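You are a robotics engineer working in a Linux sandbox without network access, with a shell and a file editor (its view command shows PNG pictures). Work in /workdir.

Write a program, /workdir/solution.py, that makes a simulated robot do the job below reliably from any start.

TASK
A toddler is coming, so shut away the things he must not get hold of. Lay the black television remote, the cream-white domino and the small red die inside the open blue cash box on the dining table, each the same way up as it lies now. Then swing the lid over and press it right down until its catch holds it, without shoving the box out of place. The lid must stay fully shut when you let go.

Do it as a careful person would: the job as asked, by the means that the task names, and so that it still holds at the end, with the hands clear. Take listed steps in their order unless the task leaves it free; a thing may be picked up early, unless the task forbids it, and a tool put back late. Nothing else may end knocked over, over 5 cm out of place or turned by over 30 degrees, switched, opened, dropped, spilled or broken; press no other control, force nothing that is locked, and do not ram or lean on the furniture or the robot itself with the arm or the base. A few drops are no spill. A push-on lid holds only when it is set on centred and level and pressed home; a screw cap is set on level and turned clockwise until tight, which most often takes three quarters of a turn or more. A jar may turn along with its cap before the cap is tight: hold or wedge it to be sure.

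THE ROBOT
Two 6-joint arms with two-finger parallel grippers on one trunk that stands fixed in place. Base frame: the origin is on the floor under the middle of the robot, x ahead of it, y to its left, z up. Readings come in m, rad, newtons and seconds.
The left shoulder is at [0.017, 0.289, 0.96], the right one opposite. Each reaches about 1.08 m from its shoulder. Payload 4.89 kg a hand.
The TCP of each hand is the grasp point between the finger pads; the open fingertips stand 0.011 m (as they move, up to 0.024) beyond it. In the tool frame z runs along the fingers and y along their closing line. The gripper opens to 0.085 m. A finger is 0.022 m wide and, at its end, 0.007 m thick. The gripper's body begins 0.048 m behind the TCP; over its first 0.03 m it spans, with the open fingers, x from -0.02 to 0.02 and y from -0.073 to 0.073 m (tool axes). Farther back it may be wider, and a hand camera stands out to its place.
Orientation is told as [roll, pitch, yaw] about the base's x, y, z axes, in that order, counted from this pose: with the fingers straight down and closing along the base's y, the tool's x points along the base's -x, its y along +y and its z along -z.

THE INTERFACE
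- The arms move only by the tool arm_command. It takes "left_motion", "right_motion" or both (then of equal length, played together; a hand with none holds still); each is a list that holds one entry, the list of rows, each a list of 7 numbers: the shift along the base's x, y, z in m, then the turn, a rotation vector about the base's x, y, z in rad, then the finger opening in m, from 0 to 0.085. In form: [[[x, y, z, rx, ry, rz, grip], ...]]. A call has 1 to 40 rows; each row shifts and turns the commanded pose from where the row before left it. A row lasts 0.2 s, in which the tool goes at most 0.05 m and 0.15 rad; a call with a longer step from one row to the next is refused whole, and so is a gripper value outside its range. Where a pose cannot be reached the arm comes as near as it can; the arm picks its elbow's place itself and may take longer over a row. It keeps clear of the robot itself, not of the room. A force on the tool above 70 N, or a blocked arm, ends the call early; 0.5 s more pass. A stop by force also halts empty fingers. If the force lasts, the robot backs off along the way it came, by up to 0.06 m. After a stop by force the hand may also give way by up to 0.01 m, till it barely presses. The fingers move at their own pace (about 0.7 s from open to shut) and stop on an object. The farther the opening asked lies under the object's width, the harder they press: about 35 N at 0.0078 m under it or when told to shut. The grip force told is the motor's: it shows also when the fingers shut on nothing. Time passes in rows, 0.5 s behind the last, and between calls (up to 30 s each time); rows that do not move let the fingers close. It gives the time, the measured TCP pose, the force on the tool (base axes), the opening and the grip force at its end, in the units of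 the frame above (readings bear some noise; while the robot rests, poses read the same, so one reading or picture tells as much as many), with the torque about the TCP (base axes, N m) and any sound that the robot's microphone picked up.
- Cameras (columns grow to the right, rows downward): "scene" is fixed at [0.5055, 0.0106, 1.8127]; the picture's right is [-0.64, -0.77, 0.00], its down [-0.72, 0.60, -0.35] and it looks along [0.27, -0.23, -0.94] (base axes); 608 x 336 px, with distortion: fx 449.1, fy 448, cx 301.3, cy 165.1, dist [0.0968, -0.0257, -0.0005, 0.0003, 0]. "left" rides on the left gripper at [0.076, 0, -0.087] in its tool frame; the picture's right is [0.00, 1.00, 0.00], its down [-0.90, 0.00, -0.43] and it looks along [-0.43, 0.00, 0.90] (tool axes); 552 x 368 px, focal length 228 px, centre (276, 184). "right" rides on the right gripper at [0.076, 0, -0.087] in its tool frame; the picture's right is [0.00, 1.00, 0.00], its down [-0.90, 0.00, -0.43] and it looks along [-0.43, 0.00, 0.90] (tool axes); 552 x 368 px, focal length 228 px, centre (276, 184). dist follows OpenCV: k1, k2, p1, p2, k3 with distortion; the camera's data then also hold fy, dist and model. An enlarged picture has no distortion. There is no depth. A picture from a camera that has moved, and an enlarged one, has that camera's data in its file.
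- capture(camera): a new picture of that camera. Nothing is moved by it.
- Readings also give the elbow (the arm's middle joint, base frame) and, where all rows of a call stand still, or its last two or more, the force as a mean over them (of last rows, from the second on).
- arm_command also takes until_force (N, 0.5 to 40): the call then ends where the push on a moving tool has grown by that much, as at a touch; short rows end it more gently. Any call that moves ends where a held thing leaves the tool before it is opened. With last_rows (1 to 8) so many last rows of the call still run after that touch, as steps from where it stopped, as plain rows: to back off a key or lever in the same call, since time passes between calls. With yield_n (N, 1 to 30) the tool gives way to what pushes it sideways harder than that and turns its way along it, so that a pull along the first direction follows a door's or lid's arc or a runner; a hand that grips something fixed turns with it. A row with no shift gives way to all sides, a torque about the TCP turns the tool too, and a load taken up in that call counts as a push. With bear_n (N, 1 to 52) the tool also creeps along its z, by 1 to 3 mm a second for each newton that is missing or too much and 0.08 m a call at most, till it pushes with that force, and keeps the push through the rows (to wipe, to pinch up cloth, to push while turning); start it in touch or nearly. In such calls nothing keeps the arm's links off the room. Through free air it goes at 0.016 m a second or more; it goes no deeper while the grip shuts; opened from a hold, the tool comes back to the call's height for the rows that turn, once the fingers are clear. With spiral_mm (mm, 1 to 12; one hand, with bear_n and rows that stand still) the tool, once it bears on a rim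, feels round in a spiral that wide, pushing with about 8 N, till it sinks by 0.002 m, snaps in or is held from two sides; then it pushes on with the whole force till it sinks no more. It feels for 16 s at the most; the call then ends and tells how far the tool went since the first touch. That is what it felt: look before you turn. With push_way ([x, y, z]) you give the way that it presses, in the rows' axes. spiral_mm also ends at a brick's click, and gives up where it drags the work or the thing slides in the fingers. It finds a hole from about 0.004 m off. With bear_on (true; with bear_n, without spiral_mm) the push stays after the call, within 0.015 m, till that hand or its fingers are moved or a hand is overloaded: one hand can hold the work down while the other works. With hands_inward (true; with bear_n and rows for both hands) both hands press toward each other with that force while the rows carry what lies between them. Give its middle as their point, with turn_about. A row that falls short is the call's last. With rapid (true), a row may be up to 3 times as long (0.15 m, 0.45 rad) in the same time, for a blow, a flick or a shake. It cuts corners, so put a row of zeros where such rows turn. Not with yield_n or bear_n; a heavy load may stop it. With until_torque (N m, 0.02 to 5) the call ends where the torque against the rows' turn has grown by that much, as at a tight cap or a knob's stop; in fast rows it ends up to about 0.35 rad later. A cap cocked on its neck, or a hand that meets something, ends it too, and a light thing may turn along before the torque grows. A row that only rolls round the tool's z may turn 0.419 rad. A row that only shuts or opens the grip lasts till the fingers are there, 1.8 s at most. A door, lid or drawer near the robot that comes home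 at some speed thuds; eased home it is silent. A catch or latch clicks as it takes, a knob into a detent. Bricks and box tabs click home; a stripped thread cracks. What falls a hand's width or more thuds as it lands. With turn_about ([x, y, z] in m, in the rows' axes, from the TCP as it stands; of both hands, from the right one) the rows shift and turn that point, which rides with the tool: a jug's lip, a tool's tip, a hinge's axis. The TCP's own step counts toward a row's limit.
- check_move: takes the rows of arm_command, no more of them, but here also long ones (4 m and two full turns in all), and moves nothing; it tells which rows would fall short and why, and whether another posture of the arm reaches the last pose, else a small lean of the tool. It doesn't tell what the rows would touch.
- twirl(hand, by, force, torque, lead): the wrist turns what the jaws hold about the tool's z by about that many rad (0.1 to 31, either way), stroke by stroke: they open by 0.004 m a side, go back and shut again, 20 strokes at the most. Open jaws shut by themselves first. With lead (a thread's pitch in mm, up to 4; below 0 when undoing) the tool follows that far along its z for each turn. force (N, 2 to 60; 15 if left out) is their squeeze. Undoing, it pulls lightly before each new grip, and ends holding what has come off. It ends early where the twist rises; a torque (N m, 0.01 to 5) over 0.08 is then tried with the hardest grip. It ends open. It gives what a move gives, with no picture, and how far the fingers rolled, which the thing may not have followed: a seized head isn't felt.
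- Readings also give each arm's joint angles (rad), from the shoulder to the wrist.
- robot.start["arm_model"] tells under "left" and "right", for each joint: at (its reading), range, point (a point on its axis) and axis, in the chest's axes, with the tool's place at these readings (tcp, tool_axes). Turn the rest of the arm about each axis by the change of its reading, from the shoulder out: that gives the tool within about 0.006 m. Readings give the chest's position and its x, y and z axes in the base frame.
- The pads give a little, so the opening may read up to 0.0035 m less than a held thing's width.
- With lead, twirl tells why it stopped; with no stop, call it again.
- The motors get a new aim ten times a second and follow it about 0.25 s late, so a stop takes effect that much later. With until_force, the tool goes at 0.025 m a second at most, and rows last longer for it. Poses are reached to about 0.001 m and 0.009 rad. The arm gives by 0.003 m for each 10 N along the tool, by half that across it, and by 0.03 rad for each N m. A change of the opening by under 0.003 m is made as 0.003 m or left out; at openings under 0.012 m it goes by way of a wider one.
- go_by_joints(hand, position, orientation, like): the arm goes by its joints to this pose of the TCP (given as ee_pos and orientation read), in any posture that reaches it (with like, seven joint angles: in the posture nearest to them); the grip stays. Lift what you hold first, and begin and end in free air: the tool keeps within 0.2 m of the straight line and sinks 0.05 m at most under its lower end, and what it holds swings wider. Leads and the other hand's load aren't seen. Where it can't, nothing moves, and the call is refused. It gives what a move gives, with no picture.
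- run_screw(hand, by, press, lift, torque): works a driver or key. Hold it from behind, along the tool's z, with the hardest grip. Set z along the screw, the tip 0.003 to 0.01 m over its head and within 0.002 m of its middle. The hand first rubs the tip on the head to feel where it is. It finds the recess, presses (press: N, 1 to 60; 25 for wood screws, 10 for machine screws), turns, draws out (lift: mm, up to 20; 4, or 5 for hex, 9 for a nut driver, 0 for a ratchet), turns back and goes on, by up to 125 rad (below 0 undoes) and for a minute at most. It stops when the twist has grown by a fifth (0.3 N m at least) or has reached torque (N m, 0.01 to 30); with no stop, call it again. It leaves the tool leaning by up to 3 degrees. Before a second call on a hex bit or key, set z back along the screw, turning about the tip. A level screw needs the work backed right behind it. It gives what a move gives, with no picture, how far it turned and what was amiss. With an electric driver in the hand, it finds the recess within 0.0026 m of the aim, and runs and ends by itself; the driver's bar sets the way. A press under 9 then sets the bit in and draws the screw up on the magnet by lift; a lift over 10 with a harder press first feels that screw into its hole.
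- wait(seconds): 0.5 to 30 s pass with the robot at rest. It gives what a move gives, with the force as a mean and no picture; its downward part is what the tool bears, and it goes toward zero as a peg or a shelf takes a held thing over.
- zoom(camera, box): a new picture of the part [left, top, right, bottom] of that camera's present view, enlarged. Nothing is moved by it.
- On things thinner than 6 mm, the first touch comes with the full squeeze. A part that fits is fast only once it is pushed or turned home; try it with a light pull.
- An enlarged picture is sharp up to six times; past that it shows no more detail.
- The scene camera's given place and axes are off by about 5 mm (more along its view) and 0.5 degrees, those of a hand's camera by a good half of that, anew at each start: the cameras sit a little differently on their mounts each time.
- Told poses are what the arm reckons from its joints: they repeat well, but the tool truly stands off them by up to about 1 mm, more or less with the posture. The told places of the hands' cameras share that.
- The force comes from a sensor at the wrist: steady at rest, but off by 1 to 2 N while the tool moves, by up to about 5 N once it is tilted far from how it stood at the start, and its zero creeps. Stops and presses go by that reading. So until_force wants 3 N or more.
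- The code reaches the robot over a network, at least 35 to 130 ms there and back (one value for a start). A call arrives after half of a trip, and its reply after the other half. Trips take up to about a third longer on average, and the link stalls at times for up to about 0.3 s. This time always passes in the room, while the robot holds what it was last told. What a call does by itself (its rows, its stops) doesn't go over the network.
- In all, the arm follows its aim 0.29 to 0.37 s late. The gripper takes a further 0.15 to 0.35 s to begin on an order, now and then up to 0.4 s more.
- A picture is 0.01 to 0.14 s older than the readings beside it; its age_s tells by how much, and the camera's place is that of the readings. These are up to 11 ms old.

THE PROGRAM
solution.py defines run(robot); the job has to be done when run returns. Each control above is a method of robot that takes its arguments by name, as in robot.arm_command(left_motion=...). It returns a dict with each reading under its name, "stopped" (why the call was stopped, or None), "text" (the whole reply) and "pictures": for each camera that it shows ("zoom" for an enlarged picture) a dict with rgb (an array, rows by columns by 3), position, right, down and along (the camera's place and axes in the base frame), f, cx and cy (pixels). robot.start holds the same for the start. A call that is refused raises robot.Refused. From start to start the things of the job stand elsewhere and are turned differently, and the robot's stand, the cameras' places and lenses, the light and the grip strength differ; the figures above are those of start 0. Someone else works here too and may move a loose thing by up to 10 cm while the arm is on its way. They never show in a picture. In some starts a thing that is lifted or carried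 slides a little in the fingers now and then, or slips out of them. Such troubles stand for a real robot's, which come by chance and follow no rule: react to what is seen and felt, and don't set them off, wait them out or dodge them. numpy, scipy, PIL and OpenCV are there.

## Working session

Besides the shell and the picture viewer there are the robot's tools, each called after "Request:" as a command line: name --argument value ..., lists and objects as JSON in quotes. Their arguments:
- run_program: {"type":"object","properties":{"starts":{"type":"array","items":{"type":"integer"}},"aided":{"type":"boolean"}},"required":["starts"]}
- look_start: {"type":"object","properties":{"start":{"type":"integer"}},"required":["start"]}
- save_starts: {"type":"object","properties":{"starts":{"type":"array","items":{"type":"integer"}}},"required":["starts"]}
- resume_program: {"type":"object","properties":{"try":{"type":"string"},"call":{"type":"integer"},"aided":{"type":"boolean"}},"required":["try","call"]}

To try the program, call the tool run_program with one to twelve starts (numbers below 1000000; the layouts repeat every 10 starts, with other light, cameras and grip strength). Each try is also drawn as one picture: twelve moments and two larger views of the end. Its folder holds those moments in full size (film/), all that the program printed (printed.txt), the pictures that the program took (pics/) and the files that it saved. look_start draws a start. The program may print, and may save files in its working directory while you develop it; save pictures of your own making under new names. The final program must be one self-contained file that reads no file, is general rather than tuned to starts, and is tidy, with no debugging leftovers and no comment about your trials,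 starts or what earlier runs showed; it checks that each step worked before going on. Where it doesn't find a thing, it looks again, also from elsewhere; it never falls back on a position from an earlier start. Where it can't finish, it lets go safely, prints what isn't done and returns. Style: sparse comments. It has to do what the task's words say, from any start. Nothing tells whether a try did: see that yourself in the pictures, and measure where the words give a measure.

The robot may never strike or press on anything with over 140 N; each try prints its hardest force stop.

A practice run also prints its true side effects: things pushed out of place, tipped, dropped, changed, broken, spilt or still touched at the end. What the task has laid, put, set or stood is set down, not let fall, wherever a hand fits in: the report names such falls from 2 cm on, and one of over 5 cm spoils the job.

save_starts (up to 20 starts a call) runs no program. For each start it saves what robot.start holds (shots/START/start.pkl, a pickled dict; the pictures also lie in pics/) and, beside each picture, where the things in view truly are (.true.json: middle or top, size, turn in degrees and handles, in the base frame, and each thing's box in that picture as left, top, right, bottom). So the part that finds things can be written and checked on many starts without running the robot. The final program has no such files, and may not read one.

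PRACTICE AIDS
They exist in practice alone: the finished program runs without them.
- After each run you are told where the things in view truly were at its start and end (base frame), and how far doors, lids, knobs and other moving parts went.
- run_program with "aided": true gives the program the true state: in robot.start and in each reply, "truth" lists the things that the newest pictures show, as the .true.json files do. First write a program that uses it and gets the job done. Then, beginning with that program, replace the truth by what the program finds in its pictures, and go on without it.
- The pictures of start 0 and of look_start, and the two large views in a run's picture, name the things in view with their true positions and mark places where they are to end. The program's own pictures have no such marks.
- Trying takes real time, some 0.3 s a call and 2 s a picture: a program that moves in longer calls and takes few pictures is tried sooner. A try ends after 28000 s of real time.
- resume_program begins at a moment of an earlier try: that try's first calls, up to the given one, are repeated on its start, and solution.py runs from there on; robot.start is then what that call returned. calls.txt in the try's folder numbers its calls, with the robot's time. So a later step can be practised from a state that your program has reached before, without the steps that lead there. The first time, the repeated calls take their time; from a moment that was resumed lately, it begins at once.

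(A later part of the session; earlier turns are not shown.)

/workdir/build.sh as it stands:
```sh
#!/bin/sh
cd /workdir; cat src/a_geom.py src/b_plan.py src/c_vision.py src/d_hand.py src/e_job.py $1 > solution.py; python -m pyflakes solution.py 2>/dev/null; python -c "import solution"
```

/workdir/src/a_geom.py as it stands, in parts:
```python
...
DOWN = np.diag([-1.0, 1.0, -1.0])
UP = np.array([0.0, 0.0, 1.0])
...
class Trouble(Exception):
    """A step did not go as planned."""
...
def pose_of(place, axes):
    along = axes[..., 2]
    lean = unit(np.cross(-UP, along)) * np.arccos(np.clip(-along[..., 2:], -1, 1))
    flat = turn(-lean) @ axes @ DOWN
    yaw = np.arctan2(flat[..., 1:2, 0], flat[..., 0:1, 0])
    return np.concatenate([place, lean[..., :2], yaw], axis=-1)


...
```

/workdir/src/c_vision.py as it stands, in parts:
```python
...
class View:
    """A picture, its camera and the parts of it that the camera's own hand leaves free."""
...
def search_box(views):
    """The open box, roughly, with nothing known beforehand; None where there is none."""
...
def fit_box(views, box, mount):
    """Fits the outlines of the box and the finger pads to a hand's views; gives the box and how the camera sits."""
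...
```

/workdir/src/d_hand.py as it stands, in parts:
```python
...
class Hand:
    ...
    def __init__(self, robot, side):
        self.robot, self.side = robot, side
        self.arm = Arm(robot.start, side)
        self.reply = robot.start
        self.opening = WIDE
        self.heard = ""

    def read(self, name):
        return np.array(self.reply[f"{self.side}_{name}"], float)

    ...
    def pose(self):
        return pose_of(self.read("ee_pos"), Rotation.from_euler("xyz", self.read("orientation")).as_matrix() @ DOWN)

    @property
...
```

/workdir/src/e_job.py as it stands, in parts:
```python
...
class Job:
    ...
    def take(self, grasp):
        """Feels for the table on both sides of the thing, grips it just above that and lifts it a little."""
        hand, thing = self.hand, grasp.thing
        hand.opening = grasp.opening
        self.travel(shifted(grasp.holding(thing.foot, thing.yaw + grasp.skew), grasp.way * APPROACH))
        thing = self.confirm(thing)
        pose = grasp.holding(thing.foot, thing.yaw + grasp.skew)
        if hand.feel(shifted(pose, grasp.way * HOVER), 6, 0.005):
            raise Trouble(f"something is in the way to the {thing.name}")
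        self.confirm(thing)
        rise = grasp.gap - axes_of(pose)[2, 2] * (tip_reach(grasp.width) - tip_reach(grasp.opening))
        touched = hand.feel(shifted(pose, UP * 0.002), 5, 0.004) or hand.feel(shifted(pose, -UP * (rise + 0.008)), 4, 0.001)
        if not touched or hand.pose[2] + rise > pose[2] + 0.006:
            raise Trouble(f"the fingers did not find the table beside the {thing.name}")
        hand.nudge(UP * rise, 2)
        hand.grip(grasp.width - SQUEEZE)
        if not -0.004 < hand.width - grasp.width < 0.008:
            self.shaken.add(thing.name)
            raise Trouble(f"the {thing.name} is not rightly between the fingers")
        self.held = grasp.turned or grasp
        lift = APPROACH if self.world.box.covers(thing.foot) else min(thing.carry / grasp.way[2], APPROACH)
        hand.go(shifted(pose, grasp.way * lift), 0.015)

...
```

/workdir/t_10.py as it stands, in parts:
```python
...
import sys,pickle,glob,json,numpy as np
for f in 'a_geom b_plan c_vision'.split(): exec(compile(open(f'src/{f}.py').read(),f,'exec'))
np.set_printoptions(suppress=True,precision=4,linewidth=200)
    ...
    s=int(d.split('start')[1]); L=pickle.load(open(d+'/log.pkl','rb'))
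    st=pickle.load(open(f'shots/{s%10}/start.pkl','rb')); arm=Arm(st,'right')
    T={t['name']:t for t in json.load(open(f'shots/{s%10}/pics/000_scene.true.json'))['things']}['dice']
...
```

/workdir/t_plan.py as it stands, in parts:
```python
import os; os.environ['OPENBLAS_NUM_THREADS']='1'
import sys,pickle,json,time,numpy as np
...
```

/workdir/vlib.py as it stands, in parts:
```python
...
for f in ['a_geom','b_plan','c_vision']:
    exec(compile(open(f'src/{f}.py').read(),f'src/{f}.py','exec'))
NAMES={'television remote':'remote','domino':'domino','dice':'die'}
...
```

View /workdir/runs/019_start79/film.png

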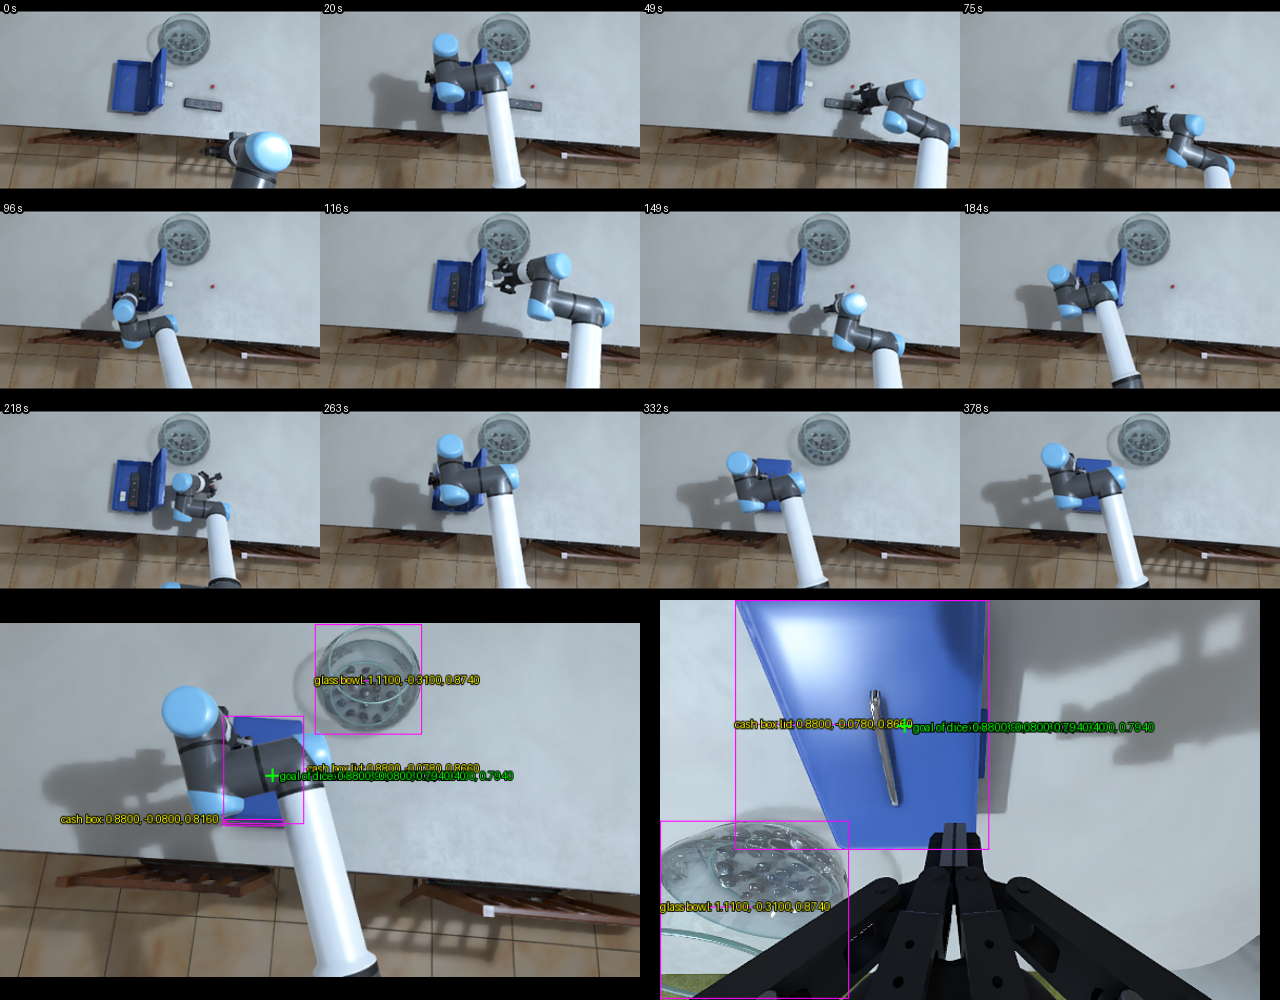

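```bash
cd /workdir && cat > solution.py <<'E'
def run(robot):
    print(list(robot.start))
    print(robot.start["text"])
    print(robot.wait(seconds=2)["text"])
E
```

```text
(no output)
```

Request:
resume_program --try "019_start79" --call 107

```text
start 79: the program ran to its end; ended at 291 s after 1 calls; force stops 0; side effects: none; picture: runs/020_start79/film.png
truly, at the start (base frame, m): television remote middle [0.819, -0.425, 0.799], turned -94.0 degrees; cash box top [0.88, -0.08, 0.794], turned -180.0 degrees; domino middle [0.915, -0.249, 0.794], turned -104.0 degrees; dice middle [0.914, -0.47, 0.798], turned -68.0 degrees; cash box lid middle [0.88, -0.21, 0.924], turned to 105.0 degrees (shut 0.0, open 105.0); television remote channel up key middle [0.817, -0.46, 0.81], slid to -0.0 (shut 0.0, open 0.002); television remote channel down key middle [0.819, -0.427, 0.81], slid to -0.0 (shut 0.0, open 0.002); television remote power key middle [0.815, -0.493, 0.81], slid to -0.0 (shut 0.0, open 0.002); television remote volume key middle [0.821, -0.394, 0.81], slid to -0.0 (shut 0.0, open 0.002)
truly, at the end (base frame, m): television remote middle [0.868, -0.087, 0.803], turned -180.0 degrees; cash box top [0.88, -0.08, 0.794], turned -180.0 degrees; cash box lid middle [0.88, -0.078, 0.866], turned to -0.0 degrees (shut 0.0, open 105.0); cash box middle [0.88, -0.08, 0.816], turned -180.0 degrees; glass bowl middle [1.11, -0.31, 0.874], turned -180.0 degrees
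truly, parts that move: cash box lid turns from 0 (shut) to 105 (open) degrees: 105 at the start, -0 to 105 on the way, -0 at the end; television remote channel up key slides from 0 (shut) to 2 (open) mm: -0 at the start, -0 to -0 on the way, -0 at the end; television remote channel down key slides from 0 (shut) to 2 (open) mm: -0 at the start, -0 to -0 on the way, -0 at the end; television remote power key slides from 0 (shut) to 2 (open) mm: -0 at the start, -0 to -0 on the way, -0 at the end; television remote volume key slides from 0 (shut) to 2 (open) mm: -0 at the start, -0 to -0 on the way, -0 at the end
['stopped', 'text', 'clock', 'left_ee_pos', 'left_orientation', 'left_ft_force', 'left_moment', 'left_grip_width', 'left_grasp_force', 'left_joint angles', 'left_elbow', 'right_ee_pos', 'right_orientation', 'right_ft_force', 'right_moment', 'right_grip_width', 'right_grasp_force', 'right_joint angles', 'right_elbow', "right joints allow a turn about the tool's z of", 'chest position', 'chest axes', 'heard', 'pictures', 'arm_model']
clock: 288.1
left_ee_pos: [0.4602, 0.6302, 1.2405]
left_orientation: [-0.002, 0.0, 0.0]
left_ft_force: [-0.3, 0.3, 0.6]
left_moment: [-0.05, -0.05, 0.0]
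left_grip_width: 0.0852
left_grasp_force: 0.1
left_joint angles: [-0.785, -0.112, 0.0, 1.424, 1.312, 1.569, -0.785]
left_elbow: [0.0319, 0.382, 1.382]
right_ee_pos: [0.7956, -0.0118, 0.8863]
right_orientation: [-0.737, -0.267, 0.237]
right_ft_force: [-0.8, -1.3, -3.2]
right_moment: [-0.17, -0.25, 0.14]
right_grip_width: 0.0768
right_grasp_force: 0.0
right_joint angles: [0.548, 1.051, 0.0, 0.801, 1.824, 2.346, 0.426]
right_elbow: [0.3711, -0.2219, 1.171]
right joints allow a turn about the tool's z of: [2.618, -3.491]
chest position: [-0.0001, 0.0001, 0.9601]
chest axes: [[1.0, 0.0, 0.0], [0.0, 1.0, 0.0], [0.0, 0.0, 1.0]]
heard: click
clock: 290.6
left_ee_pos: [0.4602, 0.6302, 1.2405]
left_orientation: [-0.002, 0.0, 0.0]
left_ft_force: [0.2, 0.3, 0.3]
left_mean force: [-0.08, 0.26, 0.4]
left_moment: [-0.05, 0.03, 0.01]
left_grip_width: 0.0852
left_grasp_force: 0.1
left_joint angles: [-0.785, -0.112, 0.0, 1.424, 1.312, 1.569, -0.785]
left_elbow: [0.0319, 0.382, 1.382]
right_ee_pos: [0.7956, -0.0117, 0.8861]
right_orientation: [-0.737, -0.267, 0.237]
right_ft_force: [-0.5, -1.2, -3.4]
right_mean force: [-0.62, -1.25, -3.29]
right_moment: [-0.21, -0.23, 0.11]
right_grip_width: 0.0768
right_grasp_force: 0.0
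right_joint angles: [0.548, 1.051, 0.0, 0.803, 1.826, 2.346, 0.426]
right_elbow: [0.3711, -0.2219, 1.171]
chest position: [-0.0001, 0.0001, 0.9601]
chest axes: [[1.0, 0.0, 0.0], [0.0, 1.0, 0.0], [0.0, 0.0, 1.0]]
```

```bash
cd /workdir && cp final_019.py solution.py; grep -A22 "^### 10[0-9] \|^### 11[0-9] " runs/018_start69/texts.txt | grep -E "###|heard|right_ee_pos|right_ft_force" | paste -sd' ' | sed 's/###/\n/g' | cut -c1-220; for d in runs/018_*; do grep -B4 "press_lid" $d/events.txt | grep touch | tail -2 | cut -c1-90 | paste -sd' '; done
```

```text
 100 arm_command {} right_ee_pos: [0.7954, -0.011, 0.8886] right_ft_force: [1.4, -1.9, -0.8] heard: click 
 101 arm_command {} right_ee_pos: [0.7949, -0.0017, 0.888] right_ft_force: [1.8, -1.8, -1.0] 
 102 arm_command {} right_ee_pos: [0.7947, 0.0098, 0.9591] right_ft_force: [2.0, -1.4, -0.4] 
 103 arm_command {} right_ee_pos: [0.7786, 0.042, 1.0709] right_ft_force: [1.3, -0.8, -0.2] 
 104 capture {'camera': 'right'} 
 105 arm_command {} right_ee_pos: [0.7787, 0.042, 1.0709] right_ft_force: [1.2, -0.6, -0.2] 
 106 arm_command {} right_ee_pos: [0.8767, -0.0172, 0.945] right_ft_force: [0.5, -0.7, -0.3] 
 107 arm_command {'until_force': 3} right_ee_pos: [0.8763, -0.0172, 0.8976] right_ft_force: [1.2, -0.6, 0.6] 
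 108 arm_command {} right_ee_pos: [0.8761, -0.0173, 0.8974] right_ft_force: [-4.1, -3.9, 35.1] 
 109 arm_command {} right_ee_pos: [0.8764, -0.0182, 0.9117] right_ft_force: [0.8, -0.3, -0.2] 
 110 arm_command {'until_force': 3} right_ee_pos: [0.8764, -0.0172, 0.8975] right_ft_force: [1.5, -0.2, 1.0] 
 111 arm_command {} right_ee_pos: [0.8765, -0.0172, 0.9968] right_ft_force: [0.8, -0.6, -0.6]
109   312    touch [-0.7522 -0.3443  8.5031] (3,) [-0.6 -0.7  1.6] 112   321    touch [-0.1522 -0.4443  8.4031] (3,) [-0.7 -1.1  1.9]
 93   295    touch [ 0.3372 -0.4565  8.0462] (3,) [-1.2 -0.1  0.8]  96   305    touch [0.1372 0.5435 8.0462] (3,) [-0.3  0.1  0.2]
 94   290    touch [-0.0986 -0.5903  7.8166] (3,) [-0.3 -0.9  0.8]  97   300    touch [-0.1986 -0.7903  7.9166] (3,) [ 0.4 -1.1 -0.5]
126   349    touch [ 0.3999  0.6024 11.3569] (3,) [ 1.1 -0.7  0.8] 129   358    touch [ 0.3999  0.6024 11.1569] (3,) [0.6 0.3 2.2]
 95   286    touch [0.4996 0.3065 8.9864] (3,) [0.1 0.6 0.7]  98   295    touch [-0.2004  0.1065  9.1864] (3,) [-0.2  0.1  1.1]
107   321    touch [-0.3466  0.2252 10.7424] (3,) [ 1.2 -0.6  0.6] 110   331    touch [-0.2466  0.2252 10.6424] (3,) [ 1.5 -0.2  1. ]
127   369    touch [1.0132 0.1817 9.8533] (3,) [ 0.3 -0.4  0.6] 130   378    touch [-0.3868  0.3817  9.9533] (3,) [ 0.3 -0.4  0.7]
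600  1339    touch [ 0.1736 -0.4732  7.5272] (3,) [ 1.5 -1.8 -0.1] 603  1349    touch [-0.2264  0.4268  7.4272] (3,) [ 1.4 -1.9  0.3]
134   401    touch [0.0544 0.2042 9.1516] (3,) [-0.3 -0.1  0.5] 137   410    touch [-0.1456  0.0042  9.2516] (3,) [-0.3 -0.2  0.7]
 93   275    touch [ 0.2271 -0.2219 10.1244] (3,) [0.1 0.9 1.3]  96   285    touch [ 0.1271 -0.1219 10.2244] (3,) [0.8 0.9 1.3]
```

```bash
cd /workdir && cat > t_11.py <<'E'
import os; os.environ['OPENBLAS_NUM_THREADS']='1'
import sys,pickle,glob,json,numpy as np
from PIL import Image
for f in 'a_geom b_plan c_vision'.split(): exec(compile(open(f'src/{f}.py').read(),f,'exec'))
np.set_printoptions(suppress=True,precision=4,linewidth=200)
def load(p):
    j=json.load(open(p.replace('.png','.json'))); j['rgb']=np.array(Image.open(p).convert('RGB')); return j
for d in sorted(glob.glob(sys.argv[1])):
    s=int(d.split('start')[1]); st=pickle.load(open(f'shots/{s%10}/start.pkl','rb')); arm=Arm(st,'right')
    ps=sorted(glob.glob(d+'/pics/*_right.png'))[1:7]
    views=[View(load(p),arm,0.0852) for p in ps]
    box,mount=fit_box(views,search_box(views[:3]),np.zeros(6)); print(d,box.foot,mount,flush=True)
E
cat runs/019_start79/pics/004_right.json | head -c 600; echo; python t_11.py 'runs/019_start*'
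cat > solution.py <<'E'
def run(robot):
    print(robot.start["right_ee_pos"], robot.start["right_orientation"], robot.start["right_ft_force"], robot.start["stopped"])
E
```

```text
{"position": [0.6303, -0.1626, 1.2676], "right": [-0.0006, 1.0, -0.0039], "down": [0.9154, 0.002, 0.4025], "along": [0.4025, -0.0033, -0.9154], "f": 228.2, "cx": 276.0, "cy": 184.0, "age_s": 0.029}
runs/019_start74 [ 0.8805 -0.0292  0.7896] [ 0.0041 -0.0043 -0.0014  0.0017 -0.0023 -0.0022]
runs/019_start75 [ 0.8797 -0.0315  0.7879] [-0.0005 -0.0038 -0.0022 -0.0033  0.0008 -0.0006]
runs/019_start76 [ 0.9312 -0.1299  0.7912] [ 0.0015 -0.005   0.0033  0.0023 -0.0041 -0.0017]
runs/019_start77 [ 0.8802 -0.0796  0.7893] [-0.0007 -0.0023  0.0013  0.0013 -0.0019  0.0032]
runs/019_start78 [ 0.8798 -0.0796  0.7868] [ 0.0009  0.0001  0.0004  0.0041  0.0033 -0.0022]
runs/019_start79 [ 0.8808 -0.0803  0.7852] [ 0.0023  0.0008 -0.0013  0.0038 -0.0029  0.0038]
runs/019_start80 [ 0.88   -0.0802  0.7893] [ 0.0004 -0.0024 -0.0028  0.001  -0.001  -0.0005]
runs/019_start81 [ 0.8811 -0.0301  0.7884] [ 0.0046 -0.0013 -0.0009 -0.0002 -0.0037  0.001 ]
runs/019_start82 [ 0.8806 -0.0309  0.7876] [-0.0028 -0.0035 -0.0036  0.0009  0.0011  0.0001]
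runs/019_start83 [ 0.8806 -0.0297  0.7893] [ 0.0012 -0.0015  0.0013  0.0012 -0.004  -0.0069]
runs/019_start84 [ 0.8812 -0.0301  0.7898] [ 0.0023 -0.0016  0.0009 -0.0016 -0.0041  0.0039]
runs/019_start85 [ 0.8812 -0.0313  0.789 ] [ 0.0043 -0.0009  0.0006 -0.0022  0.0012 -0.0022]
```

Request:
resume_program --try "019_start79" --call 117

```text
start 79: the program ran to its end; ended at 319 s after 0 calls; force stops 0; side effects: cash box lid is still touched; picture: runs/021_start79/film.png
truly, at the start (base frame, m): television remote middle [0.819, -0.425, 0.799], turned -94.0 degrees; cash box top [0.88, -0.08, 0.794], turned -180.0 degrees; domino middle [0.915, -0.249, 0.794], turned -104.0 degrees; dice middle [0.914, -0.47, 0.798], turned -68.0 degrees; cash box lid middle [0.88, -0.21, 0.924], turned to 105.0 degrees (shut 0.0, open 105.0); television remote channel up key middle [0.817, -0.46, 0.81], slid to -0.0 (shut 0.0, open 0.002); television remote channel down key middle [0.819, -0.427, 0.81], slid to -0.0 (shut 0.0, open 0.002); television remote power key middle [0.815, -0.493, 0.81], slid to -0.0 (shut 0.0, open 0.002); television remote volume key middle [0.821, -0.394, 0.81], slid to -0.0 (shut 0.0, open 0.002)
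truly, at the end (base frame, m): television remote middle [0.868, -0.087, 0.803], turned -180.0 degrees; cash box top [0.88, -0.08, 0.794], turned -180.0 degrees; dice middle [0.823, -0.136, 0.802], turned -90.0 degrees; cash box lid middle [0.88, -0.078, 0.866], turned to -0.0 degrees (shut 0.0, open 105.0); cash box middle [0.88, -0.08, 0.817], turned -180.0 degrees; glass bowl middle [1.11, -0.31, 0.874], turned -180.0 degrees
truly, parts that move: cash box lid turns from 0 (shut) to 105 (open) degrees: 105 at the start, -0 to 105 on the way, -0 at the end; television remote channel up key slides from 0 (shut) to 2 (open) mm: -0 at the start, -0 to -0 on the way, -0 at the end; television remote channel down key slides from 0 (shut) to 2 (open) mm: -0 at the start, -0 to -0 on the way, -0 at the end; television remote power key slides from 0 (shut) to 2 (open) mm: -0 at the start, -0 to -0 on the way, -0 at the end; television remote volume key slides from 0 (shut) to 2 (open) mm: -0 at the start, -0 to -0 on the way, -0 at the end
[0.8775, -0.0182, 0.8979] [0.0, -0.178, 0.002] [-1.1, 0.0, 0.3] stopped in row 11 (right hand): the force on the tool changed by as much as was asked; the commanded pose now lies on the row's line, as far along as the tool got
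```

```bash
cd /workdir && cp final_019.py solution.py
```

```text
(no output)
```

```bash
cd /workdir && python - <<'E'
import glob,re
for d in sorted(glob.glob('runs/018_*')+glob.glob('runs/012_*')):
    try: T=open(d+'/events.txt').read()
    except: continue
    f=lambda pat:[round(float(m.split()[-1])-8,1) for m in re.findall(r'touch \[([^\]]*)\] '+pat,T)]
    a,b,c=f(r'\(4, 0.001\)'),f(r'\(3, 0.001\)'),f(r'\(3,\)')
    print(d,'take',a[:6],'lay',b[:6],'lid',c,'lid-take',c and round(c[-1]-a[-1],1))
E
```

```text
runs/012_start51 take [-0.3, 0.1, -0.0, 0.1, -0.1] lay [-0.2, -0.4, -0.3, -0.1, -0.2] lid [0.2, 0.3] lid-take 0.4
runs/012_start53 take [0.2, 0.3, 0.3] lay [0.3, 0.1, 0.2] lid [0.5, 0.3] lid-take 0.0
runs/012_start54 take [0.4, 0.1, 0.1, 0.1, -0.6, -0.2] lay [0.4, 0.7, 0.5, -0.9, 3.2, 2.3] lid [0.5, 0.8] lid-take 0.6
runs/012_start55 take [0.3, 0.0, 0.0] lay [0.7, 0.6, -0.2] lid [0.4, 0.6] lid-take 0.6
runs/012_start56 take [2.4, 1.9, 1.7] lay [1.6, 4.1] lid [2.2, 2.2] lid-take 0.5
runs/012_start57 take [2.8, 2.6, 2.6, 2.8] lay [2.9, 2.7, 6.4, 3.5] lid [3.2, 3.1] lid-take 0.3
runs/012_start58 take [1.8, 1.6, 1.7] lay [1.9, 1.8, 1.9] lid [2.2, 2.1] lid-take 0.4
runs/012_start59 take [-1.5, -1.3, -1.5, -1.7] lay [-1.3, -0.6, -1.2, -1.4] lid [-1.1, -1.1] lid-take 0.6
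runs/012_start60 take [0.5, 0.6, 0.7, 0.6] lay [0.7, 0.1, 0.8, 0.8] lid [0.9, 0.9] lid-take 0.3
runs/012_start61 take [-1.0, -0.8, -0.9, -0.9, -0.8] lay [-0.8, -1.0, -1.1, 1.2, -0.8] lid [-0.5, -0.6] lid-take 0.2
runs/012_start62 take [2.1, 0.8, 1.0, 0.6, 1.6, 1.5] lay [1.9, -0.1, 0.9, 0.4, 0.5, 2.5] lid [1.9, 2.0] lid-take 0.5
runs/012_start63 take [-0.4, -0.1, 0.6, 0.9] lay [4.6, 0.6, 0.1] lid [1.2, 1.2] lid-take 0.3
runs/018_start64 take [0.3, 0.6, 0.4, 0.6] lay [0.7, 0.7, -0.1, -0.1] lid [0.5, 0.4] lid-take -0.2
runs/018_start65 take [-0.4, -0.4, -0.1] lay [-0.4, 0.0, -0.5] lid [0.0, 0.0] lid-take 0.1
runs/018_start66 take [-0.6, -0.6, -0.4] lay [-0.7, -1.1, 2.0] lid [-0.2, -0.1] lid-take 0.3
runs/018_start67 take [2.9, 3.1, 2.4, 2.8] lay [2.0, 2.5, 2.6, 2.6] lid [3.4, 3.2] lid-take 0.4
runs/018_start68 take [0.7, 0.9, 0.9] lay [0.7, 0.8, 1.0] lid [1.0, 1.2] lid-take 0.3
runs/018_start69 take [2.5, 2.3, 2.6, 2.5] lay [2.2, 2.3, 2.1, 2.2] lid [2.7, 2.6] lid-take 0.1
runs/018_start70 take [1.8, 1.2, 1.5, 2.0] lay [1.8, 1.4, 1.5, 1.5] lid [1.9, 2.0] lid-take 0.0
runs/018_start71 take [-0.3, -0.1, 0.2, 0.2, -0.4, -0.2] lay [4.5, -0.2, 4.3, -0.3, -0.1, -0.9] lid [-0.5, -0.6] lid-take 0.0
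runs/018_start72 take [0.9, 0.6, 1.0] lay [0.6, -1.4, 4.8, 3.8] lid [1.2, 1.3] lid-take 0.3
runs/018_start73 take [1.5, 1.5, 1.9] lay [5.2, 1.9, 5.4] lid [2.1, 2.2] lid-take 0.3
```

```bash
cd /workdir && cat > m4.py <<'E'
import sys,glob,json,cv2,numpy as np
tiles=[]
for d in sorted(glob.glob(sys.argv[1])):
    zs=sorted(glob.glob(d+'/pics/*_zoom.png'),key=lambda p:int(p.split('/')[-1].split('_')[0]))
    f=lambda p:json.load(open(p.replace('.png','.json')))['f']
    wide=[p for p in zs if f(p)<520][-1]
    im=cv2.resize(cv2.imread(wide),(480,320)).copy()
    for k,p in enumerate((zs[0],zs[-1])):
        z=cv2.imread(p); h,w=z.shape[:2]; im[40+k*140:170+k*140,350:480]=cv2.resize(z[h//2-110:h//2+110,w//2-110:w//2+110],(130,130))
    cv2.putText(im,d.split('start')[1],(5,25),0,0.8,(0,255,255),2); tiles.append(im)
while len(tiles)%4: tiles.append(tiles[0]*0)
cv2.imwrite('v/a.png',np.vstack([np.hstack(tiles[i:i+4]) for i in range(0,len(tiles),4)]))
E
python m4.py 'runs/019_*'
python - <<'E'
def rep(p,old,new):
    s=open(p).read(); assert old in s,old; open(p,'w').write(s.replace(old,new))
rep('src/d_hand.py','''        self.heard = ""

''','''        self.heard = ""
        self.bias = 0.0

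''')
rep('src/d_hand.py','''        return pose_of(self.read("ee_pos"), Rotation.from_euler("xyz", self.read("orientation")).as_matrix() @ DOWN)
''','''        """The tool's pose in the frame of what is seen, where the table lies lower by the bias than it is felt."""
        axes = Rotation.from_euler("xyz", self.read("orientation")).as_matrix() @ DOWN
        return pose_of(self.read("ee_pos") - UP * self.bias, axes)
''')
rep('src/e_job.py','''-UP * (rise + 0.008)), 4, 0.001)
        if not touched or hand.pose[2] + rise > pose[2] + 0.006:
            raise Trouble(f"the fingers did not find the table beside the {thing.name}")
''','''-UP * (rise + 0.012)), 4, 0.001)
        error = hand.pose[2] + rise - pose[2]
        if not touched or error > (0.01 if thing.long else 0.006):
            raise Trouble(f"the fingers did not find the table beside the {thing.name}")
        hand.bias += error
''')
E
./build.sh; grep -n "hand.pose\|self.pose" src/e_job.py src/d_hand.py | wc -l
```

```text
16
```

View /workdir/v/a.png

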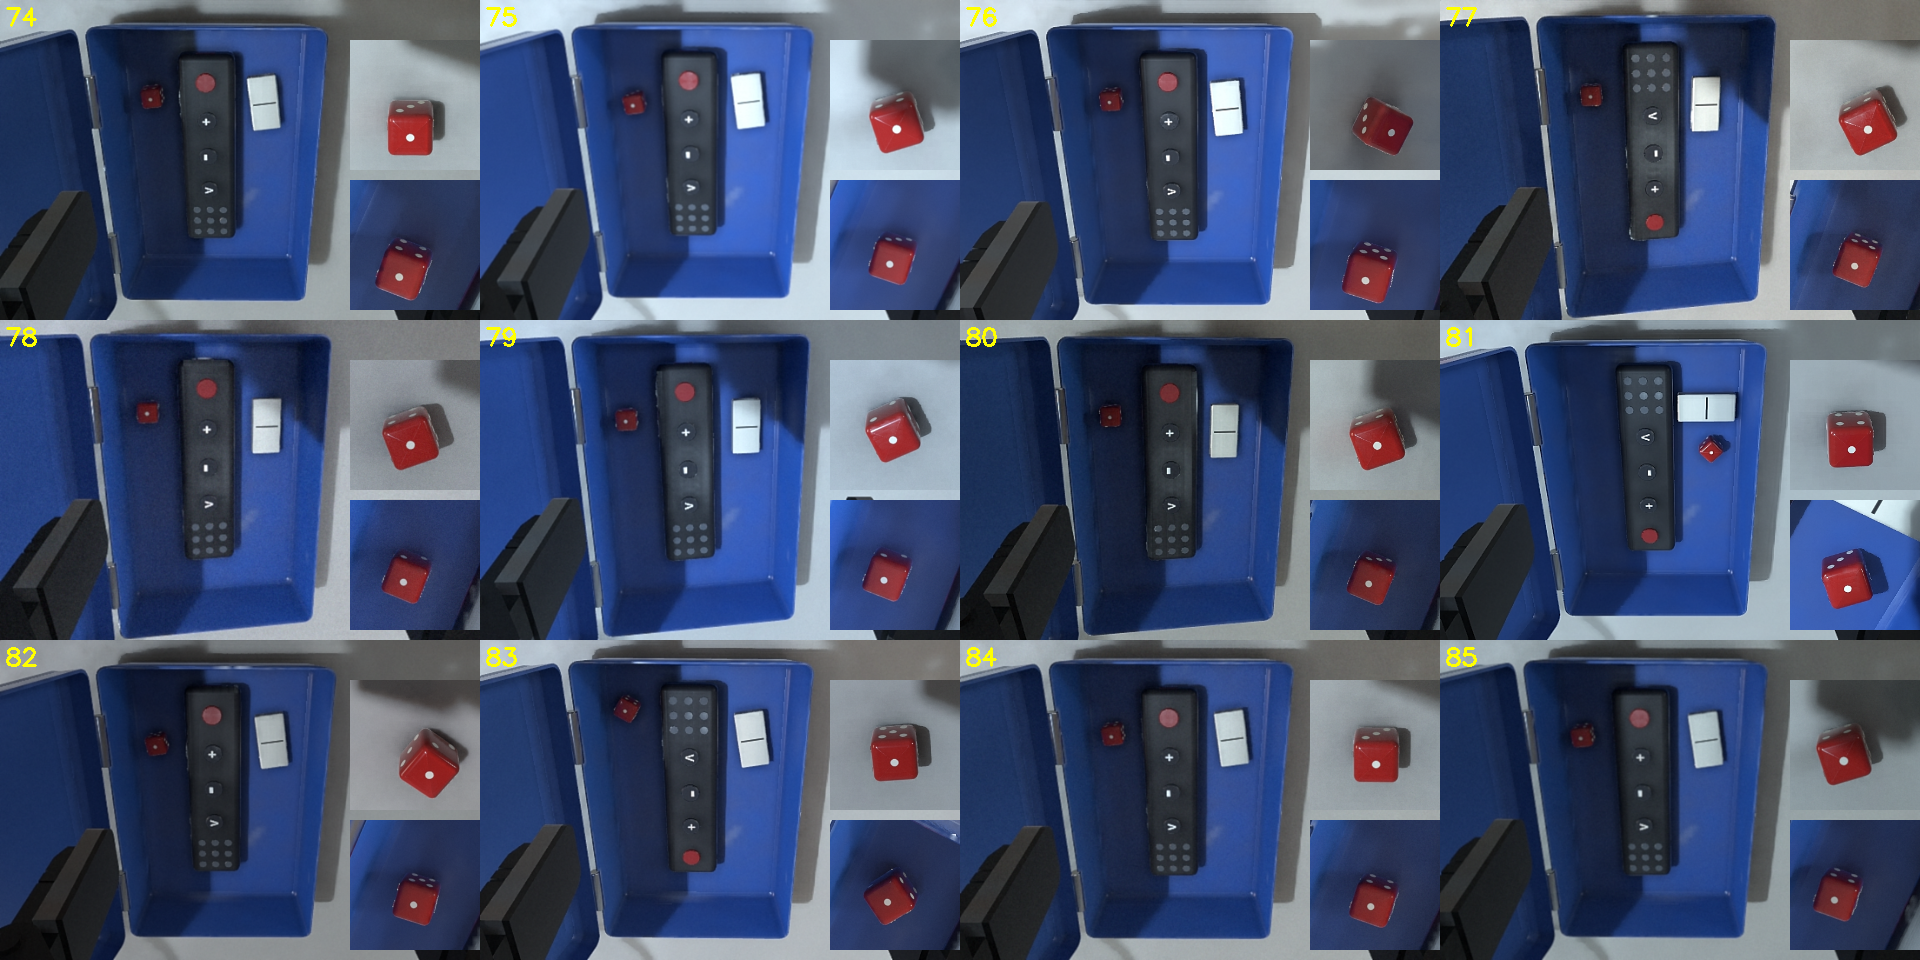

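```bash
cd /workdir && cp solution.py final_022.py && cp -r src src_old/src_022 && md5sum solution.py && diff final_019.py solution.py
```

```text
9e25f74e24208d9ab435cc5005b49f1d  solution.py
1105a1106
>         self.bias = 0.0
1112c1113,1115
<         return pose_of(self.read("ee_pos"), Rotation.from_euler("xyz", self.read("orientation")).as_matrix() @ DOWN)
---
>         """The tool's pose in the frame of what is seen, where the table lies lower by the bias than it is felt."""
>         axes = Rotation.from_euler("xyz", self.read("orientation")).as_matrix() @ DOWN
>         return pose_of(self.read("ee_pos") - UP * self.bias, axes)
1337,1338c1340,1342
<         touched = hand.feel(shifted(pose, UP * 0.002), 5, 0.004) or hand.feel(shifted(pose, -UP * (rise + 0.008)), 4, 0.001)
<         if not touched or hand.pose[2] + rise > pose[2] + 0.006:
---
>         touched = hand.feel(shifted(pose, UP * 0.002), 5, 0.004) or hand.feel(shifted(pose, -UP * (rise + 0.012)), 4, 0.001)
>         error = hand.pose[2] + rise - pose[2]
>         if not touched or error > (0.01 if thing.long else 0.006):
1339a1344
>         hand.bias += error
```

Request:
run_program --starts '[79]'

```text
start 79: the program ran to its end; ended at 330 s after 116 calls; force stops 0; side effects: none; picture: runs/022_start79/film.png
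truly, at the start (base frame, m): television remote middle [0.819, -0.425, 0.799], turned -94.0 degrees; cash box top [0.88, -0.08, 0.794], turned -180.0 degrees; domino middle [0.915, -0.249, 0.794], turned -104.0 degrees; dice middle [0.914, -0.47, 0.798], turned -68.0 degrees; cash box lid middle [0.88, -0.21, 0.924], turned to 105.0 degrees (shut 0.0, open 105.0); television remote channel up key middle [0.817, -0.46, 0.81], slid to -0.0 (shut 0.0, open 0.002); television remote channel down key middle [0.819, -0.427, 0.81], slid to -0.0 (shut 0.0, open 0.002); television remote power key middle [0.815, -0.493, 0.81], slid to -0.0 (shut 0.0, open 0.002); television remote volume key middle [0.821, -0.394, 0.81], slid to -0.0 (shut 0.0, open 0.002)
truly, at the end (base frame, m): television remote middle [0.867, -0.085, 0.803], turned -180.0 degrees; cash box top [0.88, -0.08, 0.794], turned -180.0 degrees; dice middle [0.821, -0.134, 0.802], turned -90.0 degrees; cash box lid middle [0.88, -0.078, 0.866], turned to -0.0 degrees (shut 0.0, open 105.0); television remote channel up key middle [0.832, -0.085, 0.814], slid to -0.0 (shut 0.0, open 0.002); cash box middle [0.88, -0.08, 0.816], turned -180.0 degrees; television remote power key middle [0.799, -0.086, 0.814], slid to -0.0 (shut 0.0, open 0.002); glass bowl middle [1.11, -0.31, 0.874], turned -180.0 degrees
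truly, parts that move: cash box lid turns from 0 (shut) to 105 (open) degrees: 105 at the start, -0 to 105 on the way, -0 at the end; television remote channel up key slides from 0 (shut) to 2 (open) mm: -0 at the start, -0 to -0 on the way, -0 at the end; television remote channel down key slides from 0 (shut) to 2 (open) mm: -0 at the start, -0 to -0 on the way, -0 at the end; television remote power key slides from 0 (shut) to 2 (open) mm: -0 at the start, -0 to -0 on the way, -0 at the end; television remote volume key slides from 0 (shut) to 2 (open) mm: -0 at the start, -0 to -0 on the way, -0 at the end
Done: all three things are in the box and its lid is latched.
```

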